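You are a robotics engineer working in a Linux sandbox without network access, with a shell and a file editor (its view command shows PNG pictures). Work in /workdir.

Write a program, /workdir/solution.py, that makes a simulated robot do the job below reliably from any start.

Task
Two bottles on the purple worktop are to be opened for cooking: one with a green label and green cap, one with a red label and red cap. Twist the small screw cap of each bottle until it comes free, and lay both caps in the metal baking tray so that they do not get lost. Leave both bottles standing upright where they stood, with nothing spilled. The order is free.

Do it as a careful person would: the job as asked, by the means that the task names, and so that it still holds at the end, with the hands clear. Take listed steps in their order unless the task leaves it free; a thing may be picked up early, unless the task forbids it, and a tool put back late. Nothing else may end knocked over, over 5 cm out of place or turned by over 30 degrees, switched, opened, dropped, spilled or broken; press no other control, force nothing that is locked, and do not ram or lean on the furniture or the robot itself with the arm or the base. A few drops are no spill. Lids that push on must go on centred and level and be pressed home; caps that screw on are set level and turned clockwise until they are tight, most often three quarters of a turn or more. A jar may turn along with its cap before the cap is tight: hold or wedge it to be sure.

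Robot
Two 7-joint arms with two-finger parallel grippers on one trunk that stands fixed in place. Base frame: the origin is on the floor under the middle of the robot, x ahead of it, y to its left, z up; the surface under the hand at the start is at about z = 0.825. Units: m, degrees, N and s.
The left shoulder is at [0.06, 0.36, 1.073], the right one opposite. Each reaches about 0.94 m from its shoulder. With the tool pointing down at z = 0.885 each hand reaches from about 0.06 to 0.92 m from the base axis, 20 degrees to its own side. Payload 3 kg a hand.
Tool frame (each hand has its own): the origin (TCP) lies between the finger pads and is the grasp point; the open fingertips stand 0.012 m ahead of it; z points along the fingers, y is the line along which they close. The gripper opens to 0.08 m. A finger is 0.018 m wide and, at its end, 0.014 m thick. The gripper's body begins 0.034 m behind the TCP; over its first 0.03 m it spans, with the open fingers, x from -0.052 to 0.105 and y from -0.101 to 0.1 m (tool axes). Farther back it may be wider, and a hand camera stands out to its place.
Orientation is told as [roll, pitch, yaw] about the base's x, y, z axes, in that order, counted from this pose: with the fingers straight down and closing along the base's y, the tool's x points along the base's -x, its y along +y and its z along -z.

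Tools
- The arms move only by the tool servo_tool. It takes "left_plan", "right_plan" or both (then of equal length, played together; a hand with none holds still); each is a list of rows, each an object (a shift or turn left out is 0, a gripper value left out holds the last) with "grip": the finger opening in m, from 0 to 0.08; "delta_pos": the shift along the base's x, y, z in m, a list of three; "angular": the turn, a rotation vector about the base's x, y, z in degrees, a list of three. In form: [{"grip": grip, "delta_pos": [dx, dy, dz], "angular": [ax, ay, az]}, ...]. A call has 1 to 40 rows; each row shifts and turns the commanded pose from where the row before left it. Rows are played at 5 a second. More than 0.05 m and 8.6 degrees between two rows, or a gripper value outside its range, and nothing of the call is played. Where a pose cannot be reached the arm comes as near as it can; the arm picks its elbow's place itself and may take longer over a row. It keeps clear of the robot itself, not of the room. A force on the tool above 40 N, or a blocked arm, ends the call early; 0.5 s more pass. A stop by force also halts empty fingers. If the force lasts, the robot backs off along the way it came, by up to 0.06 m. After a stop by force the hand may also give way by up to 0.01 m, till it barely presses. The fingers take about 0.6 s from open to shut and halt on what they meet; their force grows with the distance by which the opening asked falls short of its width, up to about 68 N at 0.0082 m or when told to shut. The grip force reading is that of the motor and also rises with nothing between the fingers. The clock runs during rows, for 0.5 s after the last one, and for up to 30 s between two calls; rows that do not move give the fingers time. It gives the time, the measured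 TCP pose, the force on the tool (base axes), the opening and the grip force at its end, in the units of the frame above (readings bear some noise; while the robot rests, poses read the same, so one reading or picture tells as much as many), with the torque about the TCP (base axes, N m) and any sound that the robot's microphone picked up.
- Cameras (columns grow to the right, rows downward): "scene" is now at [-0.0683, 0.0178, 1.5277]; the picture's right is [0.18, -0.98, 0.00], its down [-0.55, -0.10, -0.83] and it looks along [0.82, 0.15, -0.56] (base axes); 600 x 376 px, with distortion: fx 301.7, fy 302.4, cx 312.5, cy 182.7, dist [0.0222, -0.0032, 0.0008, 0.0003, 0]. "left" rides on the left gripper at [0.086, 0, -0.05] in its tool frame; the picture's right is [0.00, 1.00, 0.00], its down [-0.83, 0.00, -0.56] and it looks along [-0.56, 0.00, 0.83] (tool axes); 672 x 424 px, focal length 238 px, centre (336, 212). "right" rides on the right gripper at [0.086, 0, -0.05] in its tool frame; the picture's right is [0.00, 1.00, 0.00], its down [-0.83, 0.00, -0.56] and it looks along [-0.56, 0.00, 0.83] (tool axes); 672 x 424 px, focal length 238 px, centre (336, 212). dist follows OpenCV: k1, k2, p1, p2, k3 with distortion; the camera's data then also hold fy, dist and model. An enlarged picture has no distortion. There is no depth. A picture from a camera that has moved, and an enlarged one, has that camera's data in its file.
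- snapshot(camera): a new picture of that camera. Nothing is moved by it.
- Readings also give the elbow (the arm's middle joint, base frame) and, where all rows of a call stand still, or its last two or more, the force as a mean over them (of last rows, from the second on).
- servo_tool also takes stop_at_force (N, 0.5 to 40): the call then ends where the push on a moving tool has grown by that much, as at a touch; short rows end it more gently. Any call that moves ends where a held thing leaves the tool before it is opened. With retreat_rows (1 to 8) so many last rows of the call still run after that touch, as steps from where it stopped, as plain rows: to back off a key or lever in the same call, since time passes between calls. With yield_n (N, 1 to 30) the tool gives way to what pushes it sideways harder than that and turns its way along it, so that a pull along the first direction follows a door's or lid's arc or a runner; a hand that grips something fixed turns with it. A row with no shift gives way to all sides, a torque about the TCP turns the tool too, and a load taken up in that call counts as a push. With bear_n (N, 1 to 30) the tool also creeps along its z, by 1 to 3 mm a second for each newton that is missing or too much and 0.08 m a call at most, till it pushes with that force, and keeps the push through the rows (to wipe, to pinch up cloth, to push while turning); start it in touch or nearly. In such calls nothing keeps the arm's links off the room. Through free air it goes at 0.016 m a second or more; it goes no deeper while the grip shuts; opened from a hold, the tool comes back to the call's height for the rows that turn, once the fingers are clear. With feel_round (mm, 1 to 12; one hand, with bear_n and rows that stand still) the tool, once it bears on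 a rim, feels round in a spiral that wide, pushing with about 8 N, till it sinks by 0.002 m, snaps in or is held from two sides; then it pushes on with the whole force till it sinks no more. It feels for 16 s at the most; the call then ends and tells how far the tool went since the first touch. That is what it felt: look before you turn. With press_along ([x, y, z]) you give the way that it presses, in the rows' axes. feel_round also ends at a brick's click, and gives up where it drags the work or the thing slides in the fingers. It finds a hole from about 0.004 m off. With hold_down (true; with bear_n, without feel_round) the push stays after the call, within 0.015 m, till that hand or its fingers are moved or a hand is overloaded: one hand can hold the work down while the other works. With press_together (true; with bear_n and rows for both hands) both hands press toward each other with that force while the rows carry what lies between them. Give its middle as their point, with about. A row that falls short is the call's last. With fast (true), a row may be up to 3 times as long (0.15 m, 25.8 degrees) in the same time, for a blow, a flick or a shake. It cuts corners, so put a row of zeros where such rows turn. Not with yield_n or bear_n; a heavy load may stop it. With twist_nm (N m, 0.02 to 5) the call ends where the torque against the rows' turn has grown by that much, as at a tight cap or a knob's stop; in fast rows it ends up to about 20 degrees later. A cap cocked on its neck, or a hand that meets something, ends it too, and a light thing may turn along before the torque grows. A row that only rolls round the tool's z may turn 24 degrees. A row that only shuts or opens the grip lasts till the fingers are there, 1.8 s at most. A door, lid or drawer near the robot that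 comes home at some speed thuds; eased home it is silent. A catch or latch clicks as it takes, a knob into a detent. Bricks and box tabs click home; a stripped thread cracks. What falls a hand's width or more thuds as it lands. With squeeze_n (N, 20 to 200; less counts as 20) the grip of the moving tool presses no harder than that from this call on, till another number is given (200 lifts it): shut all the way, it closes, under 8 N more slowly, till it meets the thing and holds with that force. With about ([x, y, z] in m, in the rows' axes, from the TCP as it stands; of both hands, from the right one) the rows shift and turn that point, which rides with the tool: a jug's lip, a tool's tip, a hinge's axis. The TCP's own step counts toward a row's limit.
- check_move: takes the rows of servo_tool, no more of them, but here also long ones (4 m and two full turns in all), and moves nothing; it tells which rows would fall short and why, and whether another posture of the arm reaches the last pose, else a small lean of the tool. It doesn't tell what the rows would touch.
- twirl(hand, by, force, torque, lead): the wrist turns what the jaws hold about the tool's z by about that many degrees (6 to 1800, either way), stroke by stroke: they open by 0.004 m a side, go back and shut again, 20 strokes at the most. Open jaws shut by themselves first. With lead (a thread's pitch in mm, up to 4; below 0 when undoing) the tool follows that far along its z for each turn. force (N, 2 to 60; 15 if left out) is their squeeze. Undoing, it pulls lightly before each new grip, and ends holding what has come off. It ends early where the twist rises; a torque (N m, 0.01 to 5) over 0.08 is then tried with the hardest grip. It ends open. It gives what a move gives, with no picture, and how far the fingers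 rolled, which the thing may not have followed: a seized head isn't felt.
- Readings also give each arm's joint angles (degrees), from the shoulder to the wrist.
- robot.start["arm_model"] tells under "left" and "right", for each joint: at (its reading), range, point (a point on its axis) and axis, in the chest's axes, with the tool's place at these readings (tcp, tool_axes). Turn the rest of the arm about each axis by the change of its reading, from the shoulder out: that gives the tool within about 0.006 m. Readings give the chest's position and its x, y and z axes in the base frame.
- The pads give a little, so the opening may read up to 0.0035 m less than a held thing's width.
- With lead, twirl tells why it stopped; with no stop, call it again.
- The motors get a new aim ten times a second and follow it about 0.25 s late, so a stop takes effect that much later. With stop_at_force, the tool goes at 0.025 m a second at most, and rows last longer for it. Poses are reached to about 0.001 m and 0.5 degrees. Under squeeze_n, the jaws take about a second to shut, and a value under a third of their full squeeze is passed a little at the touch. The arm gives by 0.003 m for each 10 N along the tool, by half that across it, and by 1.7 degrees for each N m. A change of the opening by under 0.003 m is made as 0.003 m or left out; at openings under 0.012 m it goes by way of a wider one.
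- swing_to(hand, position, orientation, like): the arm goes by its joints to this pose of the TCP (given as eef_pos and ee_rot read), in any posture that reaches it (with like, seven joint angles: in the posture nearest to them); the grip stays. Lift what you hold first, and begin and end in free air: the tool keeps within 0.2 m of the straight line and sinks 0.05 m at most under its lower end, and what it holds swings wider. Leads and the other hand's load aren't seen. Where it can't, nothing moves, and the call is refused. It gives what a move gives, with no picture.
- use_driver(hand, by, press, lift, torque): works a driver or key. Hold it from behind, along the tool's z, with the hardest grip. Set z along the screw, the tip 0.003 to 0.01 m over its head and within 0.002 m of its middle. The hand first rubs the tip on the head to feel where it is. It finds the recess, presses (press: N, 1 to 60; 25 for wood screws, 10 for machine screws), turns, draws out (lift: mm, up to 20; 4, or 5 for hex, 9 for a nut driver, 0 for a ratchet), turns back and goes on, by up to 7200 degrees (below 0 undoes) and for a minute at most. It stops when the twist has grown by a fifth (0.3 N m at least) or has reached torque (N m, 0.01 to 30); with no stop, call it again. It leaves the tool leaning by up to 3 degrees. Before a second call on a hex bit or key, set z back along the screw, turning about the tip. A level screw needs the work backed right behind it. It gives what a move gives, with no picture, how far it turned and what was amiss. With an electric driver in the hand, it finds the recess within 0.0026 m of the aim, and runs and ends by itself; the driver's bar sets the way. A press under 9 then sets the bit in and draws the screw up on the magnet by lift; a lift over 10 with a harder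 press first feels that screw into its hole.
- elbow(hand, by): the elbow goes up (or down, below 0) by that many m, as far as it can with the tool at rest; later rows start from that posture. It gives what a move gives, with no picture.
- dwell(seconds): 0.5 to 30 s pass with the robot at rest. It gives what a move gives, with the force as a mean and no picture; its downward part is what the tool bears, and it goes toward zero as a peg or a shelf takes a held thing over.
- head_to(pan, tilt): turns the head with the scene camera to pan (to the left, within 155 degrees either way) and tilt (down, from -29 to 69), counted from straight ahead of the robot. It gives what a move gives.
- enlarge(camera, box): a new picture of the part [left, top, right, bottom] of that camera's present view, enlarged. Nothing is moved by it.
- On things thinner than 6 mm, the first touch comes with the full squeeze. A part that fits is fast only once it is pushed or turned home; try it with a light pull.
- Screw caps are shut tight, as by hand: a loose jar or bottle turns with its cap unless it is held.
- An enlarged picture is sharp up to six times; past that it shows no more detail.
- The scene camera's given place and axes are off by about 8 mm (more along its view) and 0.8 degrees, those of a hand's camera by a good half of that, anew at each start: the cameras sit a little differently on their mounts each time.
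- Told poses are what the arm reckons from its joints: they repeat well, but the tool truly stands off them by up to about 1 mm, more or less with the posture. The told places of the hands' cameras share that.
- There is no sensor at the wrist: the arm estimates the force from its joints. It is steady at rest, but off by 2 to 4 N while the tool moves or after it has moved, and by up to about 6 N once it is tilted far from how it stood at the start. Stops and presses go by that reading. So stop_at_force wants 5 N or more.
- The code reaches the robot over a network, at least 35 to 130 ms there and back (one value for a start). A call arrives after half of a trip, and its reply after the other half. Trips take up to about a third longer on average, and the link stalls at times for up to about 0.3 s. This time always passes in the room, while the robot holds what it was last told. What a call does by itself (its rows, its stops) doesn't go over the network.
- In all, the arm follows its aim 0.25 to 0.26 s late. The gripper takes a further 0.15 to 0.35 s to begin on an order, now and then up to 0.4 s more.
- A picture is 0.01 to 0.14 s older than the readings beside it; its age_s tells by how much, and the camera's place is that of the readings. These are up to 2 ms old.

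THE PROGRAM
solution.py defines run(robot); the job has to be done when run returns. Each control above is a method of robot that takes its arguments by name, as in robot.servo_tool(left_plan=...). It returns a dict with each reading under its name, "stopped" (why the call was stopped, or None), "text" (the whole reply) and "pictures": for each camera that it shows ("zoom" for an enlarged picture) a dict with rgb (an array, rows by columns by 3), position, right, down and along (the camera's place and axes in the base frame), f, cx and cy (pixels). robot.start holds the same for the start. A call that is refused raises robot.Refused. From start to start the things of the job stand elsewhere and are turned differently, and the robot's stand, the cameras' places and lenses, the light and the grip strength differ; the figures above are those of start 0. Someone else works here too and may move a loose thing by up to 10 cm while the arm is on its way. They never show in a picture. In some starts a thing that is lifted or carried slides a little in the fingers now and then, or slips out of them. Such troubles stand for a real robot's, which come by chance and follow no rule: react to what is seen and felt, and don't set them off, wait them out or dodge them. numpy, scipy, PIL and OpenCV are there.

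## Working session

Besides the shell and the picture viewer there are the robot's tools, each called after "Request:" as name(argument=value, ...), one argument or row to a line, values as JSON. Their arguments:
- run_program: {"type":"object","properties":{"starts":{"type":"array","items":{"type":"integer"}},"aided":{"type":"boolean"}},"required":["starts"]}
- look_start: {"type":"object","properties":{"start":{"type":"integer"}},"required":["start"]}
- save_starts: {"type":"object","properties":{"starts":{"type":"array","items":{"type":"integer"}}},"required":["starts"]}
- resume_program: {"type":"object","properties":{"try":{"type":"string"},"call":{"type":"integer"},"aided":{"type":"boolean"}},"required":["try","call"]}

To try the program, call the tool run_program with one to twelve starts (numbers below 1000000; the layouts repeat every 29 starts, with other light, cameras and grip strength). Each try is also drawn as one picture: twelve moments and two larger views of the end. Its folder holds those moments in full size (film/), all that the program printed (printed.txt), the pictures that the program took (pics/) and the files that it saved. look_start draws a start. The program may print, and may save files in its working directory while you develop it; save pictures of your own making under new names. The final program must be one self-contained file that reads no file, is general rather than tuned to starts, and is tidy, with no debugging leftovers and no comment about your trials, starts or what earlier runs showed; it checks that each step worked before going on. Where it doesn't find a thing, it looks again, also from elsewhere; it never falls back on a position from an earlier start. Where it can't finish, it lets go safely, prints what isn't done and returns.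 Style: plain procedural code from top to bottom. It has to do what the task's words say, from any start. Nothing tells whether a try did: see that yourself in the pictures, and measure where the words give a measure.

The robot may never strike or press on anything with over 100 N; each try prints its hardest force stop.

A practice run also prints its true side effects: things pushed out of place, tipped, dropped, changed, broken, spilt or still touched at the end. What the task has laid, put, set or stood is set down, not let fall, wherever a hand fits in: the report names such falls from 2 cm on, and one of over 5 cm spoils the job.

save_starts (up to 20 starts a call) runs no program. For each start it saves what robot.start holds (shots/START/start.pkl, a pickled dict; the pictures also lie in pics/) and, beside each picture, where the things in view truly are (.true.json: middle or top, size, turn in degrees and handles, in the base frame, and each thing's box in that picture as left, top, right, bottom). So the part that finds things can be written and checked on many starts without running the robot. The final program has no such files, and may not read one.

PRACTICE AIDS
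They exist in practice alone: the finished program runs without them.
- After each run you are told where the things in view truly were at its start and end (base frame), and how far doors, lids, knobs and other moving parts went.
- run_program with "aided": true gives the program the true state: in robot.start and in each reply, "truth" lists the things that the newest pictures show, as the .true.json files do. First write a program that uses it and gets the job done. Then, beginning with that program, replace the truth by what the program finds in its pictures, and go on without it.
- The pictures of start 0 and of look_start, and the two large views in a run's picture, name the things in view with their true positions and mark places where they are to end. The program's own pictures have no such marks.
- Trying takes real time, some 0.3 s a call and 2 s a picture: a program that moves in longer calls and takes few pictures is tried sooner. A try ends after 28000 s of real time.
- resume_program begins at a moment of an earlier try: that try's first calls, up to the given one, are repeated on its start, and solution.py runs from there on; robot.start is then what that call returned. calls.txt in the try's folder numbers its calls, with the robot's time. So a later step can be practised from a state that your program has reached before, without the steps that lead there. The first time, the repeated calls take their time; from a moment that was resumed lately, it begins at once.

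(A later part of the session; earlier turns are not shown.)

```bash
cd /workdir && ls -R src dev | head -80 && cat src/a_head.py && cat src/b_see.py
```

```text
dev:
a.png
base.py
cal.pkl
cal.py
f0.png
f1.png
io_.py
kin.py
m0.png
m1.png
m2.png
mont.py
mounts.pkl
t1.py
t10.py
t2.py
t3.py
t4.py
t5.py
t6.py
t7.py
t8.py
t9.py
truth.py

src:
a_head.py
b_see.py
c_arm.py
d_plan.py
"""Unscrew the caps of the green and the red bottle and lay them in the baking tray.

The left hand holds a bottle by its body and sets it down where the right hand reaches the cap
from above. The right hand twists the cap off and lays it in the tray, and the bottle goes back
to its place. A bottle beyond the left hand's reach is fetched and put back by the right hand,
and one that is in the way is set aside meanwhile.
"""
import cv2
import numpy as np
from scipy.optimize import least_squares
from scipy.spatial.distance import cdist
from scipy.spatial.transform import Rotation

# The things of the job (m). Heights are counted from the worktop.
TOP = 0.825
BOTTLE_R, LABEL_LOW, LABEL_HIGH = 0.034, 0.037, 0.124
CAP_R, CAP_LOW, CAP_HIGH = 0.017, 0.235, 0.251
TRAY_HALF = np.array([0.18, 0.13])
COLOURS = ('green', 'red')

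# Tool poses are [x, y, z, roll, pitch, yaw]. The right hand's views mirror the left hand's.
HANDS = ('left', 'right')
OTHER = {'green': 'red', 'red': 'green', 'left': 'right', 'right': 'left'}
MIRROR = {'left': np.ones(6), 'right': np.array([1, -1, 1, -1, 1, -1])}
LOOKOUT = np.array([0.44, 0.40, 1.28, 0, -18, -28])
SURVEY = np.array([[0.50, 0.36, 1.25, 0, 0, -45], [0.60, 0.30, 1.22, 0, 22, -10],
                   [0.52, 0.24, 1.25, 0, 0, 35], [0.48, 0.27, 1.22, -20, -12, 0], LOOKOUT])

# A bottle is held from the side, at the top of its straight part, with the hand camera below.
HOLD_Z, HOLD_PITCH, HOLD_SHORT = TOP + 0.131, -78, 0.004
STAND_OFF, CLEAR_Z, LIFT = 0.08, TOP + 0.415, 0.012
# A cap is held from above, with the fingertips level with its lower edge.
CAP_GRIP, CAP_TRAVEL_Z = 0.012, TOP + 0.32


class Trouble(Exception):
    """A step did not work out."""


def heading(degrees):
    a = np.radians(degrees)
    return np.stack([np.cos(a), np.sin(a)], -1)


def bearing(vector):
    return np.degrees(np.arctan2(vector[..., 1], vector[..., 0]))


def length(vector):
    return np.linalg.norm(vector, axis=-1)


def at_height(xy, z):
    xy = np.asarray(xy, float)
    return np.concatenate([xy, np.broadcast_to(np.asarray(z, float), xy.shape[:-1])[..., None]], -1)


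def grid(low, high, step):
    axes = [np.arange(a, b + 1e-9, step) for a, b in zip(low, high)]
    return np.stack(np.meshgrid(*axes, indexing='ij'), -1)


# ---------------------------------------------------------------- pictures

def camera_axes(raw):
    return np.column_stack([raw['right'], raw['down'], raw['along']])


def matched_rays(raws):
    """Rows of (picture, other picture, ray, other ray) for features seen in two pictures."""
    sift = cv2.SIFT_create(nfeatures=2500, contrastThreshold=0.012, enable_precise_upscale=True)
    found = {}
    for i, raw in enumerate(raws):
        keys, desc = sift.detectAndCompute(cv2.cvtColor(raw['rgb'], cv2.COLOR_RGB2GRAY), None)
        if len(keys) > 10:
            uv = np.array([k.pt for k in keys]) + 0.5
            rays = at_height((uv - [raw['cx'], raw['cy']]) / raw['f'], 1.0)
            found[i] = rays / np.linalg.norm(rays, axis=1, keepdims=True), np.sqrt(desc / desc.sum(1, keepdims=True))
    rows = []
    for i, j in [(i, j) for i in found for j in found if j < i]:
        for best, second in cv2.BFMatcher().knnMatch(found[i][1], found[j][1], k=2):
            a, b = found[i][0][best.queryIdx], found[j][0][best.trainIdx]
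            if best.distance < 0.8 * second.distance and np.linalg.norm(a - b) > 0.02:
                rows.append([i, j, *a, *b])
    return np.array(rows).reshape(-1, 8)


def calibrate(raws):
    """How a hand camera truly sits on its mount, and its colour cast; None if the views don't tell."""
    axes = np.array([camera_axes(raw) for raw in raws])
    places = np.array([raw['position'] for raw in raws])

    def miss(offset, rows):
        turned, moved = axes @ Rotation.from_rotvec(offset[3:]).as_matrix(), places + axes @ offset[:3]
        i, j = rows[:, 0].astype(int), rows[:, 1].astype(int)
        a = np.einsum('nij,nj->ni', turned[i], rows[:, 2:5])
        b = np.einsum('nij,nj->ni', turned[j], rows[:, 5:8])
        na, nb = np.cross(moved[i] - moved[j], a), np.cross(moved[i] - moved[j], b)
        return raws[0]['f'] * np.sum(na * b, 1) / np.sqrt(np.sum(na ** 2 + nb ** 2, 1) + 1e-12)

    offset = np.zeros(6)
    rows = matched_rays(raws)
    rows = rows[np.abs(miss(offset, rows)) < 8]
    if len(rows) < 300:
        return None
    for scale in (2.0, 0.4):
        offset = least_squares(miss, offset, args=(rows,), loss='cauchy', f_scale=scale,
                               x_scale=0.01, bounds=(-0.04, 0.04)).x
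    if np.median(np.abs(miss(offset, rows))) > 0.4:
        return None
    pixels = np.concatenate([raw['rgb'][::3, ::3].reshape(-1, 3) for raw in raws]).astype(float)
    most = pixels.max(1)
    pale = pixels[(most > 70) & (most < 250) & (np.ptp(pixels, axis=1) < 0.25 * most)]
    return {'offset': offset, 'cast': np.median(pale / pale.mean(1, keepdims=True), axis=0)}


def ramp(value, zero, one):
    return np.clip((value - zero) / (one - zero), 0, 1)


def develop(raw, mount):
    """A picture with its true camera pose and a soft mask for each colour that matters."""
    image = (raw['rgb'] / mount['cast'] / 255).astype(np.float32)
    hue, sat, val = cv2.split(cv2.cvtColor(cv2.GaussianBlur(image, (0, 0), 0.8), cv2.COLOR_RGB2HSV))
    hue = (hue + 180) % 360 - 180
    lit = ramp(val, 0.04, 0.08)
    grey = lit * ramp(sat, 0.28, 0.18) * (1 - ramp(sat, 0.08, 0.14) * ramp(np.abs(hue + 45), 45, 30))
    grey[int(raw['cy']) + 45:] = 0  # the hand's own fingers fill the lower part
    axes = camera_axes(raw)
    return {'image': image, 'f': raw['f'], 'centre': np.array([raw['cx'], raw['cy']]) - 0.5,
            'place': raw['position'] + axes @ mount['offset'][:3],
            'axes': axes @ Rotation.from_rotvec(mount['offset'][3:]).as_matrix(),
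            'green': lit * ramp(sat, 0.28, 0.40) * ramp(hue, 41, 47) * ramp(hue, 90, 75),
            'red': lit * ramp(sat, 0.36, 0.46) * ramp(hue, -17, -11) * ramp(hue, 12, 6),
            'purple': lit * ramp(sat, 0.10, 0.20) * ramp(hue, -85, -65) * ramp(hue, -12, -20),
            'grey': grey}


def project(pic, points):
    local = (points - pic['place']) @ pic['axes']
    uv = pic['f'] * local[..., :2] / np.maximum(local[..., 2:], 0.01) + pic['centre']
    return np.where(local[..., 2:] > 0.01, uv, -1000.0)


def sample(image, uv):
    """The image's values at a two-dimensional array of pixel places; 0 outside of it."""
    return cv2.remap(image.astype(np.float32), np.clip(uv, -1000, 5000).astype(np.float32), None, cv2.INTER_LINEAR)


def in_frame(pic, uv, border=3):
    return np.all((uv > border) & (uv < np.array(pic['image'].shape[1::-1]) - 1 - border), axis=-1)


def plan_view(pics, mask, cells, z):
    """A colour mask on a level grid: its mean over the pictures that show each cell."""
    uvs = [project(pic, at_height(cells, z)) for pic in pics]
    total = sum(sample(pic[mask], uv) for pic, uv in zip(pics, uvs))
    return total / np.maximum(sum(in_frame(pic, uv, 0) * 1.0 for pic, uv in zip(pics, uvs)), 1)


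# ---------------------------------------------------------------- finding things

def find_worktop(pics):
    """The near right and far left corner of the worktop's free surface, or None."""
    cells = grid((0.3, -1.0), (1.3, 1.0), 0.005)
    purple = (plan_view(pics, 'purple', cells, TOP) > 0.4).astype(np.uint8)
    count, parts, stats, _ = cv2.connectedComponentsWithStats(purple)
    if count < 2 or stats[1:, cv2.CC_STAT_AREA].max() * 0.005 ** 2 < 0.2:
        return None
    top = parts == 1 + stats[1:, cv2.CC_STAT_AREA].argmax()
    rows, columns = np.flatnonzero(top.sum(1) > 60), np.flatnonzero(top.sum(0) > 12)
    upstand = [0.05, 0.0]
    return np.array([cells[rows[0], columns[0]], cells[rows[-1], columns[-1]] - upstand])


def round_points(pic, xy, radius, angles, heights):
    """Points on upright cylinders at xy; the angles count from the side that faces the camera."""
    facing = bearing(pic['place'][:2] - xy)
    ring = xy[..., None, :] + np.asarray(radius)[..., None] * heading(facing[..., None] + angles)
    return at_height(ring, TOP + heights)


def outline(pic, xy, part):
    """Pixels on the outline of a bottle's label or cap, and the outward direction at each."""
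    radius, low, high = (BOTTLE_R, LABEL_LOW, LABEL_HIGH) if part == 'label' else (CAP_R, CAP_LOW, CAP_HIGH)
    away = np.linalg.norm(pic['place'][:2] - xy)
    graze = np.degrees(np.arccos(min(radius / max(away, 1e-6), 0.9)))
    side, arc = np.linspace(0.12, 0.88, 14), np.linspace(-0.8, 0.8, 14)
    lines = [(np.full(14, sign * graze), low + (high - low) * side) for sign in (1, -1)]
    if part == 'label':
        lines += [(graze * arc, np.full(14, h)) for h in (low, high)]
    else:
        lines += [(180 + (180 - graze) * (arc + shift), np.full(14, high)) for shift in (-0.03, 0.03)]
    middle = project(pic, round_points(pic, xy, radius, np.zeros(1), (low + high) / 2))
    uv = np.array([project(pic, round_points(pic, xy, radius, *line)) for line in lines])
    normal = np.gradient(uv, axis=1)[..., ::-1] * [1, -1]
    normal /= np.linalg.norm(normal, axis=-1, keepdims=True) + 1e-9
    normal *= np.sign(np.sum(normal * (uv - middle), axis=(1, 2)))[:, None, None]
    return uv.reshape(-1, 2), normal.reshape(-1, 2)


def edges_near(pic, colour, uv, normal, reach):
    """Where the colour ends along each normal, within reach pixels; and where that is clear."""
    gap = 10
    steps = np.arange(-reach - gap / 4, reach + gap / 4 + 0.01, 0.25)
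    path = uv[:, None] + steps[:, None] * normal[:, None]
    mask, rgb = sample(pic[colour], path), sample(pic['image'], path)
    change = np.linalg.norm(rgb[:, gap + 3:3 - gap] - rgb[:, gap - 3:-3 - gap], axis=-1)
    ends = np.clip(mask[:, :-2 * gap] - mask[:, 2 * gap:], 0, 1)
    best = np.argmax(change * ends, axis=1)
    each = np.arange(len(uv))
    edge = path[each, best + gap]
    return edge, (ends[each, best] > 0.4) & in_frame(pic, edge)


def fit_round(pics, colour, xy, part):
    """Fit a label's or cap's outline. Gives its axis and, per picture, the share of it that fits."""
    for reach in (0.008, 0.004, 0.002, 0.002):
        marks = []
        for pic in pics:
            uv, normal = outline(pic, xy, part)
            middle = at_height(xy, TOP + (LABEL_HIGH / 1.5 if part == 'label' else CAP_HIGH))
            pixel = max((middle - pic['place']) @ pic['axes'][:, 2], 0.04) / pic['f']
            marks.append((pic, normal, *edges_near(pic, colour, uv, normal, max(reach / pixel, 2.0)), pixel))

        def miss(place):
            return np.array([np.sum((outline(pic, place, part)[0] - edge) * normal, 1) * clear / max(1, 0.0006 / pixel)
                             for pic, normal, edge, clear, pixel in marks])

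        xy = least_squares(lambda place: miss(place).ravel(), xy, loss='cauchy', f_scale=300 * reach,
                           x_scale=0.001, max_nfev=15).x
    return xy, np.mean((np.abs(miss(xy)) < 1.3) & np.array([mark[3] for mark in marks]), axis=1)


def find_bottle(pics, colour, low, high):
    """Where the bottle with this label stands between two corners; None if it isn't seen."""
    cells = grid(low, high, 0.006).reshape(-1, 2)
    angles, heights = np.meshgrid([-55, -28, 0, 28, 55], np.linspace(LABEL_LOW + 0.008, LABEL_HIGH - 0.008, 5))
    around = np.array([(BOTTLE_R + 0.012, a, h) for a in (-85, 85) for h in (0.05, 0.08, 0.11)]
                      + [(BOTTLE_R, a, h) for a in (-30, 0, 30) for h in (LABEL_LOW - 0.014, LABEL_HIGH + 0.014)])
    score = np.zeros(len(cells))
    for pic in pics:
        inside = sample(pic[colour], project(pic, round_points(pic, cells, BOTTLE_R, angles.ravel(), heights.ravel())))
        outside = sample(pic[colour], project(pic, round_points(pic, cells, *around.T)))
        score += np.maximum(inside.mean(1) - 1.5 * outside.mean(1), 0)
    xy, fits = fit_round(pics, colour, cells[score.argmax()], 'label')
    return xy if score.max() > 0.35 and fits.max() > 0.5 else None


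def tray_inset(tray, xy):
    """How far inside the tray's rim points lie (below 0: outside)."""
    local = (xy - tray[:2]) @ np.column_stack([heading(tray[2]), heading(tray[2] + 90)])
    over = np.abs(local) - TRAY_HALF
    return -np.linalg.norm(np.maximum(over, 0), axis=-1) - np.minimum(over.max(-1), 0)


def find_tray(pics, worktop):
    """The tray's middle and turn as (x, y, degrees): a grey rectangle with purple around it; or None."""
    cells = grid(worktop[0], worktop[1], 0.006)
    grey, purple = (plan_view(pics, mask, cells, TOP + 0.015).astype(np.float32) for mask in ('grey', 'purple'))
    patch = grid((-0.27, -0.27), (0.27, 0.27), 0.006)
    best, tray = 0.0, None
    for turn in range(0, 180, 3):
        inset = tray_inset(np.array([0, 0, turn]), patch)
        floor, rim, beyond = (band.astype(np.float32) / band.sum() for band in
                              (inset > 0, (inset > 0) & (inset < 0.04), (inset < 0) & (inset > -0.04)))
        score = (cv2.filter2D(grey - purple, -1, floor + rim, borderType=cv2.BORDER_CONSTANT)
                 + cv2.filter2D(purple - grey, -1, beyond, borderType=cv2.BORDER_CONSTANT)) / 3
        if score.max() > best:
            best, tray = score.max(), np.array([*cells.reshape(-1, 2)[score.argmax()], turn])
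    return tray if best > 0.4 else None
```

```bash
cd /workdir && cat src/c_arm.py && cat src/d_plan.py
```

```text
# ---------------------------------------------------------------- the arms

# The hand and wrist as balls in the tool frame: x, y, z, radius.
HAND_BALLS = np.array(
    [(0, side * y, z, radius) for side in (1, -1) for y, z, radius in (
        (0.047, 0.002, 0.013), (0.054, -0.02, 0.016), (0.088, -0.049, 0.017), (0.025, -0.062, 0.032),
        (0.073, -0.064, 0.032), (0.073, -0.098, 0.032), (0.068, -0.128, 0.028))]
    + [(0.085, 0, -0.052, 0.022), (0.055, 0, -0.075, 0.025), (0, 0, -0.11, 0.047),
       (0, 0, -0.165, 0.052), (0, 0, -0.235, 0.058)])
# The forearm as balls: back from the wrist, toward its side plate, radius.
FOREARM_BALLS = np.array([(0, 0, 0.062), (0, 0.07, 0.062), (0.08, 0.085, 0.045), (0.15, 0.06, 0.055),
                          (0.22, 0.01, 0.065), (0.3, 0, 0.07)])
BALL_RADII = np.concatenate([HAND_BALLS[:, 3], FOREARM_BALLS[:, 2], [0.11]])


def arm_model(start, hand):
    told = start['arm_model'][hand]
    chest, origin = np.array(start['chest axes']).T, np.array(start['chest position'])
    axis = np.array(told['axis']) @ chest.T
    return {'side': 1 if hand == 'left' else -1, 'at': np.array(told['at']), 'range': np.array(told['range']).T,
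            'point': np.array(told['point']) @ chest.T + origin,
            'axis': axis / np.linalg.norm(axis, axis=1, keepdims=True),
            'tcp': chest @ told['tcp'] + origin,
            'tool': Rotation.from_matrix(chest @ np.array(told['tool_axes']).T).as_matrix()}


def forward(arm, q):
    """For rows of joint angles: the TCP, the tool's axes, and each joint's point and axis."""
    turn, shift = np.tile(np.eye(3), (len(q), 1, 1)), np.zeros((len(q), 3))
    points, axes = np.empty((2, len(q), 7, 3))
    angle = np.radians(q - arm['at'])[..., None, None]
    for j in range(7):
        points[:, j], axes[:, j] = turn @ arm['point'][j] + shift, turn @ arm['axis'][j]
        k = np.cross(np.eye(3), arm['axis'][j])
        turn = turn @ (np.eye(3) + np.sin(angle[:, j]) * k + (1 - np.cos(angle[:, j])) * (k @ k))
        shift = points[:, j] - turn @ arm['point'][j]
    return turn @ arm['tcp'] + shift, turn @ arm['tool'], points, axes


def rotation_of(pose):
    return Rotation.from_euler('xyz', pose[..., 3:], degrees=True)


def inverse(arm, q, poses, rounds):
    """The joint angles nearest to q that reach tool poses, as the servo finds them, and the miss."""
    place, axes = poses[:, :3], rotation_of(poses).as_matrix() * [-1, 1, -1]
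    for left in range(rounds, -1, -1):
        tcp, tool, points, joint_axes = forward(arm, q)
        miss = np.hstack([place - tcp, 0.3 * Rotation.from_matrix(axes @ tool.transpose(0, 2, 1)).as_rotvec()])
        if left:
            jac = np.concatenate([np.cross(joint_axes, tcp[:, None] - points), 0.3 * joint_axes], 2)
            step = (jac @ np.linalg.solve(jac.transpose(0, 2, 1) @ jac + 1e-4 * np.eye(6), miss[..., None]))[..., 0]
            step /= np.maximum(1, 2 * np.abs(step).max(1, keepdims=True))
            q = np.clip(q + np.degrees(step), *arm['range'])
    return q, np.linalg.norm(miss, axis=1)


def balls(arm, q):
    """The middles of the balls that stand for the hand, forearm and elbow."""
    tcp, tool, points, axes = forward(arm, q)
    wrist, elbow = points[:, 4:5], points[:, 3:4]
    back, plate = arm['side'] * axes[:, 4:5], -arm['side'] * axes[:, 5:6]
    return np.concatenate([tcp[:, None] + HAND_BALLS[:, :3] @ tool.transpose(0, 2, 1),
                           wrist + FOREARM_BALLS[:, :1] * back + FOREARM_BALLS[:, 1:2] * plate, elbow], 1)


def posture(cell, hand, poses):
    """Joint angles with the elbow up, for poses from above or from the side, and the miss."""
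    arm = cell['arms'][hand]
    swing = -arm['side'] * bearing(poses[:, :2] - arm['point'][0, :2])
    q = np.where(poses[:, 4:5] < -45, [[-25.0, 0, 10, 110, 105, 50, -130]], [[0.0, -20, 0, 110, 0, 90, 0]])
    q[:, 0] += swing
    return inverse(arm, q, poses, 14)


def hold_pose(stop, back=0.0, z=HOLD_Z):
    """The pose that holds a bottle at a stop (x, y, the hand's heading), or stands back from it."""
    place = at_height(stop[..., :2] - (HOLD_SHORT + back) * heading(stop[..., 2]), z)
    return np.concatenate([place, stop[..., 2:] * [0, 0, 1] + [0, HOLD_PITCH, 0]], -1)


def top_pose(xy, z, yaw):
    return np.concatenate([at_height(xy, z), np.asarray(yaw)[..., None] * [0, 0, 1]], -1)


# ---------------------------------------------------------------- planning

def tightness(room, least, plenty):
    """A cost: 0 with plenty of room, 1 with the least that will do, infinite with less."""
    return np.where(room < least, np.inf, ramp(room, plenty, least) ** 2)


def room_around(cell, middles, bottles, other_arm):
    """The smallest gap from an arm's balls to the bottles, the other arm and the kitchen."""
    (front, right), (back, left) = cell['worktop']
    x, y, z = np.moveaxis(middles, -1, 0)
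    gaps = [back + 0.07 - x, y - right + 0.06,
            np.maximum(z - TOP - 0.005, left + 0.11 - y),  # the stove
            np.maximum.reduce([front + 0.2 - x, y - right - 0.18, TOP + 0.24 - z])]  # the hanging cord
    gaps += [length(middles - at_height(np.broadcast_to(xy, x.shape + (2,)), np.minimum(z, TOP + 0.225))) - BOTTLE_R
             for xy in bottles]
    gaps.append((cdist(middles.reshape(-1, 3), other_arm) - BALL_RADII).min(1).reshape(x.shape) - 0.015)
    return (np.minimum.reduce(gaps) - BALL_RADII).min(1)


def rehearse(cell, hand, q, route, bottles, other_q=None):
    """Follow routes (lists of poses, one row a route) from postures q. Gives the end postures and costs."""
    arm, other = cell['arms'][hand], OTHER[hand]
    other_arm = balls(cell['arms'][other], (cell['lookout'][other] if other_q is None else other_q)[None])[0]
    q, cost = q.copy(), np.zeros(len(q))
    for a, b in zip(route, route[1:]):
        steps = np.ceil(np.maximum(length((b - a)[:, :3]) / 0.03, length((b - a)[:, 3:]) / 10) + 1e-6)
        for step in range(1, int(steps.max(initial=0)) + 1):
            on = np.flatnonzero((step <= steps) & np.isfinite(cost))
            if len(on):
                q[on], miss = inverse(arm, q[on], a[on] + (b - a)[on] * (step / steps[on, None]), 2)
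                play = np.minimum(q[on] - arm['range'][0], arm['range'][1] - q[on]).min(1)
                play = np.where(miss < 0.001, np.minimum(play, q[on, 3] - 30), 0)  # 30: the elbow is straight
                room = room_around(cell, balls(arm, q[on]), bottles, other_arm)
                cost[on] = np.maximum(cost[on], 0.5 * tightness(play, 5, 20) + tightness(room, 0.008, 0.05))
    return q, cost


def best_of(ways, count):
    """The cheapest of many ways, each with its stops, first and last posture and cost."""
    order = np.argsort(ways['cost'])[:count]
    return {key: value[order[np.isfinite(ways['cost'][order])]] for key, value in ways.items()}


def ways_in(cell, hand, spots, others):
    """Ways to come down beside a bottle at any of these spots and put the fingers round it."""
    arm = cell['arms'][hand]
    inward = -arm['side'] * np.arange(12, 90, 6)
    spots = np.repeat(spots, len(inward), 0)
    stops = at_height(spots, bearing(spots - arm['point'][0, :2]) + np.resize(inward, len(spots)))
    route = [hold_pose(stops, STAND_OFF, CLEAR_Z), hold_pose(stops, STAND_OFF), hold_pose(stops)]
    first, _ = posture(cell, hand, route[0])
    q, cost = rehearse(cell, hand, first, route[:1] + route, others)
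    return best_of({'stops': stops[:, None], 'first': first, 'q': q, 'cost': cost}, None)


def foot_cost(cell, a, b, others):
    """The cost of the gap from a bottle carried from a to b to the tray and the other bottle."""
    path = a + (b - a) * np.linspace(0, 1, 25)[:, None, None]
    gaps = np.minimum.reduce([-tray_inset(cell['tray'], path) - BOTTLE_R]
                             + [length(path - xy) - CAP_R - BOTTLE_R for xy in cell['loose'].values()]
                             + [length(path - xy) - 2 * BOTTLE_R for xy in others])
    squeeze = np.maximum(0.016 - np.minimum(gaps[0], gaps[-1]), 0)
    return tightness(gaps.min(0) + squeeze, 0.012, 0.04)


def ways_on(cell, hand, ways, spots, others, spot_cost=0.0, turn=None):
    """Ways that go on to carry the bottle to one of the spots; with turn, that far from its first grasp."""
    arm = cell['arms'][hand]
    way, spot, choice = np.indices((len(ways['q']), len(spots), 3)).reshape(3, -1)
    last = ways['stops'][way, -1]
    if turn is None:
        inward = bearing(spots[spot] - arm['point'][0, :2]) - arm['side'] * (12 + 20 * choice)
        yaw, extra = np.where(choice == 0, last[:, 2], inward), 0.0
    else:
        yaw, extra = ways['stops'][way, 0, 2] + turn + 10 * (choice - 1), 0.3 * np.abs(choice - 1)
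    stops = at_height(spots[spot], yaw)
    far = length((stops - last)[:, :2]) + 0.002 * np.abs(yaw - last[:, 2])
    cost = (ways['cost'][way] + np.broadcast_to(spot_cost, len(spots))[spot] + extra + far + 0.1 * (far > 0.001)
            + foot_cost(cell, last[:, :2], stops[:, :2], others))
    ways = best_of({'stops': np.concatenate([ways['stops'][way], stops[:, None]], 1),
                    'first': ways['first'][way], 'q': ways['q'][way], 'cost': cost}, 1200)
    route = [hold_pose(ways['stops'][:, k]) for k in (-2, -1)]
    q, cost = rehearse(cell, hand, ways['q'], route, others)
    return best_of(dict(ways, q=q, cost=ways['cost'] + cost), 150)


def way_out(stops, back=STAND_OFF):
    return [hold_pose(stops), hold_pose(stops, back), hold_pose(stops, back, CLEAR_Z)]


def free_spots(cell, step, others):
    """Spots on the worktop where a bottle can be set down."""
    spots = grid(cell['worktop'][0] + 0.06, cell['worktop'][1] - 0.07, step).reshape(-1, 2)
    gaps = [-tray_inset(cell['tray'], spots) - 0.07] + [length(spots - xy) - 0.12 for xy in others]
    return spots[np.minimum.reduce(gaps) > 0]


def work_spots(cell, others, also):
    """Spots where the right hand reaches a bottle's cap from above, and what each costs."""
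    spots = np.vstack([free_spots(cell, 0.03, others), also])
    reach = length(spots - cell['arms']['right']['point'][0, :2])
    cost = 0.3 * tightness(-reach, -0.725, -0.66) + tightness(reach, 0.42, 0.5)
    return spots[np.isfinite(cost)], cost[np.isfinite(cost)]


def plan_trip(cell, hand, colour, bottle, others, uncap, goal, goal_cost=0.0):
    """One hold of a bottle: perhaps to a work spot to be opened, then to a goal.

    The goal is 'home', 'stay' (at the work spot) or an array of spots to choose from.
    Gives a list of that one trip, or None.
    """
    ways = ways_in(cell, hand, bottle['at'][None], others)
    if uncap:
        spots, cost = work_spots(cell, others, [bottle['at'], bottle['home']])
        ways = ways_on(cell, hand, ways, spots, others, cost)
    if not isinstance(goal, str):
        ways = ways_on(cell, hand, ways, goal, others, goal_cost)
    elif goal == 'home':
        ways = ways_on(cell, hand, ways, bottle['home'][None], others, turn=-bottle['turned'])
    _, cost = rehearse(cell, hand, ways['q'], way_out(ways['stops'][:, -1]), others)
    ways = best_of(dict(ways, cost=ways['cost'] + cost), 1)
    if not len(ways['cost']):
        return None
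    stops = ways['stops'][0]
    after = dict(bottle, at=stops[-1, :2], turned=bottle['turned'] + stops[-1, 2] - stops[0, 2],
                 capped=bottle['capped'] and not uncap)
    return [{'hand': hand, 'colour': colour, 'stops': stops, 'first': ways['first'][0], 'uncap': uncap,
             'after': after, 'cost': 1.0 + ways['cost'][0]}]


def cost_of(trips):
    return np.inf if trips is None else sum(trip['cost'] for trip in trips)


def at_home(bottle):
    return length(bottle['at'] - bottle['home']) < 0.012


def plan_bottle(cell, colour, bottle, others, fetch=True):
    """Trips that leave one bottle open and at its place while the other stands still; or None."""
    if not bottle['capped']:
        if at_home(bottle):
            return []
        return min((plan_trip(cell, hand, colour, bottle, others, False, 'home') for hand in HANDS), key=cost_of)
    plans = [plan_trip(cell, 'left', colour, bottle, others, True, 'home')]
    if cost_of(plans[0]) > 3.5:
        openings = [plan_trip(cell, 'left', colour, bottle, others, True, 'stay')]
        if fetch:
            spots, cost = work_spots(cell, others, np.empty((0, 2)))
            handy = ways_in(cell, 'left', spots, others)
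            takes = np.where(cdist(spots, handy['stops'][:, 0, :2]) < 1e-6, handy['cost'], np.inf)
            openings.append(plan_trip(cell, 'right', colour, bottle, others, False, spots,
                                      cost + 2 * takes.min(1, initial=np.inf)))
        for opening in filter(None, openings):
            rest = plan_bottle(cell, colour, opening[0]['after'], others, False)
            plans.append(None if rest is None else opening + rest)
    return min(plans, key=cost_of)


def plan_both(cell, bottles, first):
    """Trips that finish one bottle and then the other; or None."""
    second = OTHER[first]
    early = plan_bottle(cell, first, bottles[first], [bottles[second]['at']])
    late = None if early is None else plan_bottle(cell, second, bottles[second], [bottles[first]['home']])
    return None if late is None else early + late


def plan_job(cell):
    """Trips that finish the job. Where one bottle hinders work on the other, it is set aside first."""
    bottles = cell['bottles']
    plans = [plan_both(cell, bottles, first) for first in COLOURS]
    for first in COLOURS:
        needed, aside = bottles[first], OTHER[first]
        alone = plan_bottle(cell, first, needed, []) if min(map(cost_of, plans)) > 6 else None
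        if not alone or min(map(cost_of, plans)) < cost_of(alone) + 4:
            continue
        stops = np.vstack([np.linspace(a, b, 6) for trip in alone for a, b in zip(trip['stops'], trip['stops'][1:])])
        swept = np.vstack([hold_pose(stops, back)[:, :2] for back in (0, 0.1, 0.2, 0.3)])
        spots = free_spots(cell, 0.05, [needed['at']])
        cost = tightness(cdist(spots, swept).min(1), 0.16, 0.28)
        for hand in HANDS:
            opening = plan_trip(cell, hand, aside, bottles[aside], [needed['at']], False, spots, cost)
            rest = opening and plan_both(cell, dict(bottles, **{aside: opening[0]['after']}), first)
            plans.append(opening + rest if rest else None)
    return min(plans, key=cost_of)
```

```bash
cd /workdir && cat dev/t10.py dev/base.py dev/truth.py dev/io_.py dev/mont.py dev/t7.py; cat solution.py | tail -60; nproc
```

```text
import sys,time,pickle; sys.path.insert(0,'dev'); from truth import load
for f in 'a_head b_see c_arm d_plan'.split(): exec(open(f'src/{f}.py').read())
np.set_printoptions(precision=2, suppress=True, linewidth=200)
def mk(st):
    s,d=load(st)
    M={'offset':np.zeros(6),'cast':np.ones(3)}
    wt=find_worktop([develop(s['pictures'][c],M) for c in ('left','right','scene')])
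    fx=round(wt[0,0]/0.05)*0.05; yl=round(wt[1,1]/0.05)*0.05
    cell={'arms':{h:arm_model(s,h) for h in HANDS},'worktop':np.array([[fx,yl-1.23],[fx+0.45,yl]]),'loose':{},
      'tray':np.array([*d['baking tray']['centre'][:2],d['baking tray']['yaw']]),
      'bottles':{c:{'at':np.array(d[n]['centre'][:2]),'home':np.array(d[n]['centre'][:2]),'turned':0.,'capped':True} for c,n in zip(COLOURS,('verjuice bottle','vinegar bottle'))}}
    cell['lookout']={h:posture(cell,h,(LOOKOUT*MIRROR[h])[None])[0][0] for h in HANDS}
    return cell
def show(p):
    return 'NONE' if p is None else f'{cost_of(p):.1f} '+' '.join(f"{t['hand'][0].upper()}:{t['colour'][0]}{'*' if t['uncap'] else ''}({t['cost']:.1f},az{t['stops'][0,2]:.0f},d{length(np.diff(t['stops'][:,:2],axis=0)).sum():.2f})" for t in p)
if __name__=='__main__':
  for st in range(29):
    cell=mk(st); t=time.time(); p=plan_job(cell)
    if st==0: print(cell['lookout'], p[0]['first'])
    print(st,cell['worktop'][0],show(p),f'{time.time()-t:.1f}s',flush=True)
import numpy as np, cv2, time, pickle
from scipy.spatial.transform import Rotation as Rot
R0 = np.diag([-1.0, 1.0, -1.0])
def pose(r, hand):
    return np.array(r[hand+'_eef_pos'],float), Rot.from_euler('xyz', r[hand+'_ee_rot'], degrees=True).as_matrix() @ R0
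def rpy(R):
    return Rot.from_matrix(R @ R0).as_euler('xyz', degrees=True).tolist()
def side_R(az, dip, cam_up):
    a, d = np.radians(az), np.radians(dip)
    z = np.array([np.cos(a)*np.cos(d), np.sin(a)*np.cos(d), -np.sin(d)])
    y = np.array([-np.sin(a), np.cos(a), 0.0]) * (-1 if cam_up else 1)
    return np.column_stack([np.cross(y, z), y, z])
def rows_to(p0, R0_, p1, R1, step=0.03, ang=6.0, grip=None):
    rv = Rot.from_matrix(R1 @ R0_.T).as_rotvec(degrees=True)
    n = max(1, int(np.ceil(max(np.linalg.norm(p1-p0)/step, np.linalg.norm(rv)/ang))))
    row = {'delta_pos': ((p1-p0)/n).tolist(), 'angular': (rv/n).tolist()}
    if grip is not None: row['grip'] = grip
    return [dict(row) for _ in range(n)]
def brief(r, hand):
    return f"t={r['time_s']} pos={r[hand+'_eef_pos']} rot={r[hand+'_ee_rot']} F={r[hand+'_contact_force']} M={r[hand+'_moment']} w={r[hand+'_grip_width']} gf={r[hand+'_gripper_force']} q={r[hand+'_joint angles']} stopped={r['stopped']}"
def extra(r):
    return [l for l in r['text'].split('\n') if not l.startswith(('left_','right_','chest','head pan','time_s'))]
def move(robot, r, hand, p, R=None, step=0.03, ang=6.0, grip=None, **kw):
    p0, Rc = pose(r, hand)
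    rows = rows_to(p0, Rc, np.array(p,float), Rc if R is None else R, step, ang, grip)
    for i in range(0, len(rows), 40):
        r = robot.servo_tool(**{hand+'_plan': rows[i:i+40]}, **kw)
        if r['stopped']: break
    return r
def truth(r, name):
    return [t for t in r['truth'] if t['name']==name]
def tb(r, names=('verjuice bottle','vinegar bottle','lid')):
    return ' | '.join(f"{t['name'][:4]} {t['centre']} y{t['yaw']} t{t['tilt']}" for t in r.get('truth',[]) if t['name'] in names)
def log(tag, r, hand):
    print(tag, brief(r,hand), extra(r), '\n     ', tb(r))
import pickle, json, numpy as np
def load(i):
    s=pickle.load(open(f'/workdir/shots/{i}/start.pkl','rb'))
    d={}
    for c in ['scene','left','right']:
        t=json.load(open(f'/workdir/shots/{i}/pics/000_{c}.true.json'))
        for x in t['things']:
            d[x['name']]=x
    return s,d
if __name__=='__main__':
  for i in range(40):
    s,d=load(i)
    print(i,'G',d['verjuice bottle']['centre'][:2],'R',d['vinegar bottle']['centre'][:2],'T',d['baking tray']['centre'],d['baking tray']['yaw'], 'cord',d.get('heater adapter cord',{}).get('corners',[None])[0], s['head pan, tilt'], [k for k in d if k not in ('verjuice bottle','vinegar bottle','baking tray','lid','heater adapter cord')], np.round(np.linalg.norm(np.array(d['verjuice bottle']['centre'])-d['vinegar bottle']['centre']),3))
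import glob, json, cv2, numpy as np
def loadpic(f):
    c=json.load(open(f[:-4]+'.json')); p={k:(np.array(v) if isinstance(v,list) else v) for k,v in c.items()}
    p['rgb']=cv2.imread(f)[...,::-1].copy(); p['file']=f; return p
def pics(run,cam): return [loadpic(f) for f in sorted(glob.glob(f'{run}/pics/*_{cam}.png'))]
import sys
from PIL import Image, ImageDraw
cols=int(sys.argv[1]); sc=float(sys.argv[2]); fs=sys.argv[3:]
w,h=int(672*sc),int(424*sc)
im=Image.new('RGB',(w*cols,h*((len(fs)+cols-1)//cols)))
for i,f in enumerate(fs):
    a=Image.open(f).convert('RGB'); k=min(w/a.size[0],h/a.size[1]); a=a.resize((int(a.size[0]*k),int(a.size[1]*k)),Image.LANCZOS)
    ImageDraw.Draw(a).text((3,3),'/'.join(f.split('/')[-3:]),fill=(255,255,0))
    im.paste(a,((i%cols)*w,(i//cols)*h))
im.save('/workdir/dev/a.png')
import sys,time,pickle; sys.path.insert(0,'dev'); from truth import load
exec(open('dev/io_.py').read()); exec(open('src/a_head.py').read()); exec(open('src/b_see.py').read().replace('return tray if best > 0.4 else None','return tray,best').replace('return xy if score.max() > 0.35 and fits.max() > 0.5 else None','return xy,score.max(),fits'))
np.set_printoptions(precision=2, suppress=True, linewidth=200)
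import os
M=pickle.load(open('dev/mounts.pkl','rb')) if os.path.exists('dev/mounts.pkl') else {}
for st in [0,1,3,8,11,15,23,26]:
    s,d=load(st); P={}
    for cam in HANDS:
        raws=pics(f'runs/005_start{st}',cam)
        if (st,cam) not in M: M[st,cam]=calibrate(raws)
        P[cam]=[develop(r,M[st,cam]) for r in raws]
    allp=P['left'][1:]+P['right'][1:]
    t=time.time(); wt=find_worktop(allp); print(st,'worktop',wt.ravel(),round(time.time()-t,2))
    for col,nm in zip(COLOURS,('verjuice bottle','vinegar bottle')):
        tr=np.array(d[nm]['centre'][:2]); t=time.time()
        xy,sc,f=find_bottle(allp,col,*wt); print('  ',col,(xy-tr)*1000,round(sc,2),f,round(time.time()-t,2))
        xy,f=fit_round(allp,col,xy,'cap'); print('      cap',(xy-tr)*1000,f)
        o=[find_bottle([p],col,*wt) for p in (P['left'][2],P['right'][2],P['left'][1],P['right'][1])]
        print('      single',' '.join(f'{(a-tr)*1000} s{b:.2f} f{c[0]:.2f}' for a,b,c in o))
    tr=np.array([*d['baking tray']['centre'][:2],d['baking tray']['yaw']%180]); t=time.time()
    for pp in (allp,P['right'][1:2],P['right'][2:3],P['right'][3:4]):
        x,b=find_tray(pp,wt); print('   tray',(x-tr)*[1000,1000,1],round(float(b),2),end='')
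    print(round(time.time()-t,1))
pickle.dump(M,open('dev/mounts.pkl','wb'))
def move(robot, r, hand, p, R=None, step=0.03, ang=6.0, grip=None, **kw):
    p0, Rc = pose(r, hand)
    rows = rows_to(p0, Rc, np.array(p,float), Rc if R is None else R, step, ang, grip)
    for i in range(0, len(rows), 40):
        r = robot.servo_tool(**{hand+'_plan': rows[i:i+40]}, **kw)
        if r['stopped']: break
    return r
def truth(r, name):
    return [t for t in r['truth'] if t['name']==name]
def tb(r, names=('verjuice bottle','vinegar bottle','lid')):
    return ' | '.join(f"{t['name'][:4]} {t['centre']} y{t['yaw']} t{t['tilt']}" for t in r.get('truth',[]) if t['name'] in names)
def log(tag, r, hand):
    print(tag, brief(r,hand), extra(r), '\n     ', tb(r))
def arm_from(start, hand):
    m = start['arm_model'][hand]
    axes = np.array(start['chest axes'], float).T
    origin = np.array(start['chest position'], float)
    axis = np.array(m['axis'], float) @ axes.T
    return dict(at=np.array(m['at'], float), lo=np.array(m['range'], float)[:, 0], hi=np.array(m['range'], float)[:, 1],
                point=np.array(m['point']) @ axes.T + origin, axis=axis / np.linalg.norm(axis, axis=1, keepdims=True),
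                tcp=axes @ np.array(m['tcp']) + origin, R=Rot.from_matrix(axes @ np.array(m['tool_axes']).T).as_matrix())
def forward(arm, q):
    q = np.atleast_2d(q); n = len(q)
    R = np.tile(np.eye(3), (n, 1, 1)); t = np.zeros((n, 3))
    pts = np.empty((n, 7, 3)); axs = np.empty((n, 7, 3))
    d = np.radians(q - arm['at'])
    for j in range(7):
        a, p = arm['axis'][j], arm['point'][j]
        pts[:, j] = R @ p + t; axs[:, j] = R @ a
        K = np.cross(np.eye(3), a)
        R = R @ (np.eye(3) + np.sin(d[:, j])[:, None, None] * K + (1 - np.cos(d[:, j]))[:, None, None] * (K @ K))
        t = pts[:, j] - R @ p
    return R @ arm['tcp'] + t, R @ arm['R'], pts, axs
def inverse(arm, q, p, R, rounds=4, margin=0.0):
    q = np.array(np.atleast_2d(q), float)
    for k in range(rounds + 1):
        tp, tR, pts, axs = forward(arm, q)
        err = np.concatenate([p - tp, 0.3 * Rot.from_matrix(R @ tR.transpose(0, 2, 1)).as_rotvec()], 1)
        if k == rounds: break
        J = np.concatenate([np.cross(axs, tp[:, None] - pts), 0.3 * axs], 2)
        step = (J @ np.linalg.solve(J.transpose(0, 2, 1) @ J + 1e-4 * np.eye(6), err[..., None]))[..., 0]
        step *= np.minimum(1, 0.5 / (np.abs(step).max(1, keepdims=True) + 1e-9))
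        q = np.clip(q + np.degrees(step), arm['lo'] + margin, arm['hi'] - margin)
    return q, np.linalg.norm(err, axis=1)
VIEWS = [((0.50,0.30,1.27),(0,0,0)), ((0.50,0.36,1.25),(0,0,-45)), ((0.60,0.30,1.22),(0,22,-10)), ((0.52,0.24,1.25),(0,0,35)), ((0.48,0.27,1.22),(-20,-12,0))]
def run(robot):
    r = robot.start
    aim = {h: pose(r,h) for h in ('left','right')}
    for p,e in VIEWS:
        tgt = {'left': (np.array(p), Rot.from_euler('xyz',e,degrees=True).as_matrix()@R0),
               'right': (np.array(p)*[1,-1,1], Rot.from_euler('xyz',np.array(e)*[-1,1,-1],degrees=True).as_matrix()@R0)}
        n = max(len(rows_to(*aim[h], *tgt[h], 0.04, 8)) for h in aim)
        plans = {}
        for h in aim:
            rv = Rot.from_matrix(tgt[h][1] @ aim[h][1].T).as_rotvec(degrees=True)
            plans[h+'_plan'] = [{'delta_pos': ((tgt[h][0]-aim[h][0])/n).tolist(), 'angular': (rv/n).tolist()}]*n + [{}]
        r = robot.servo_tool(**plans); aim = tgt
        print(r['stopped'], list(r['pictures']), r['left_eef_pos'], r['right_eef_pos'], [x for x in extra(r) if 'allow' not in x])
        robot.snapshot(camera='left'); robot.snapshot(camera='right')
    robot.head_to(pan=-5, tilt=40); robot.snapshot(camera='scene')
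2
```

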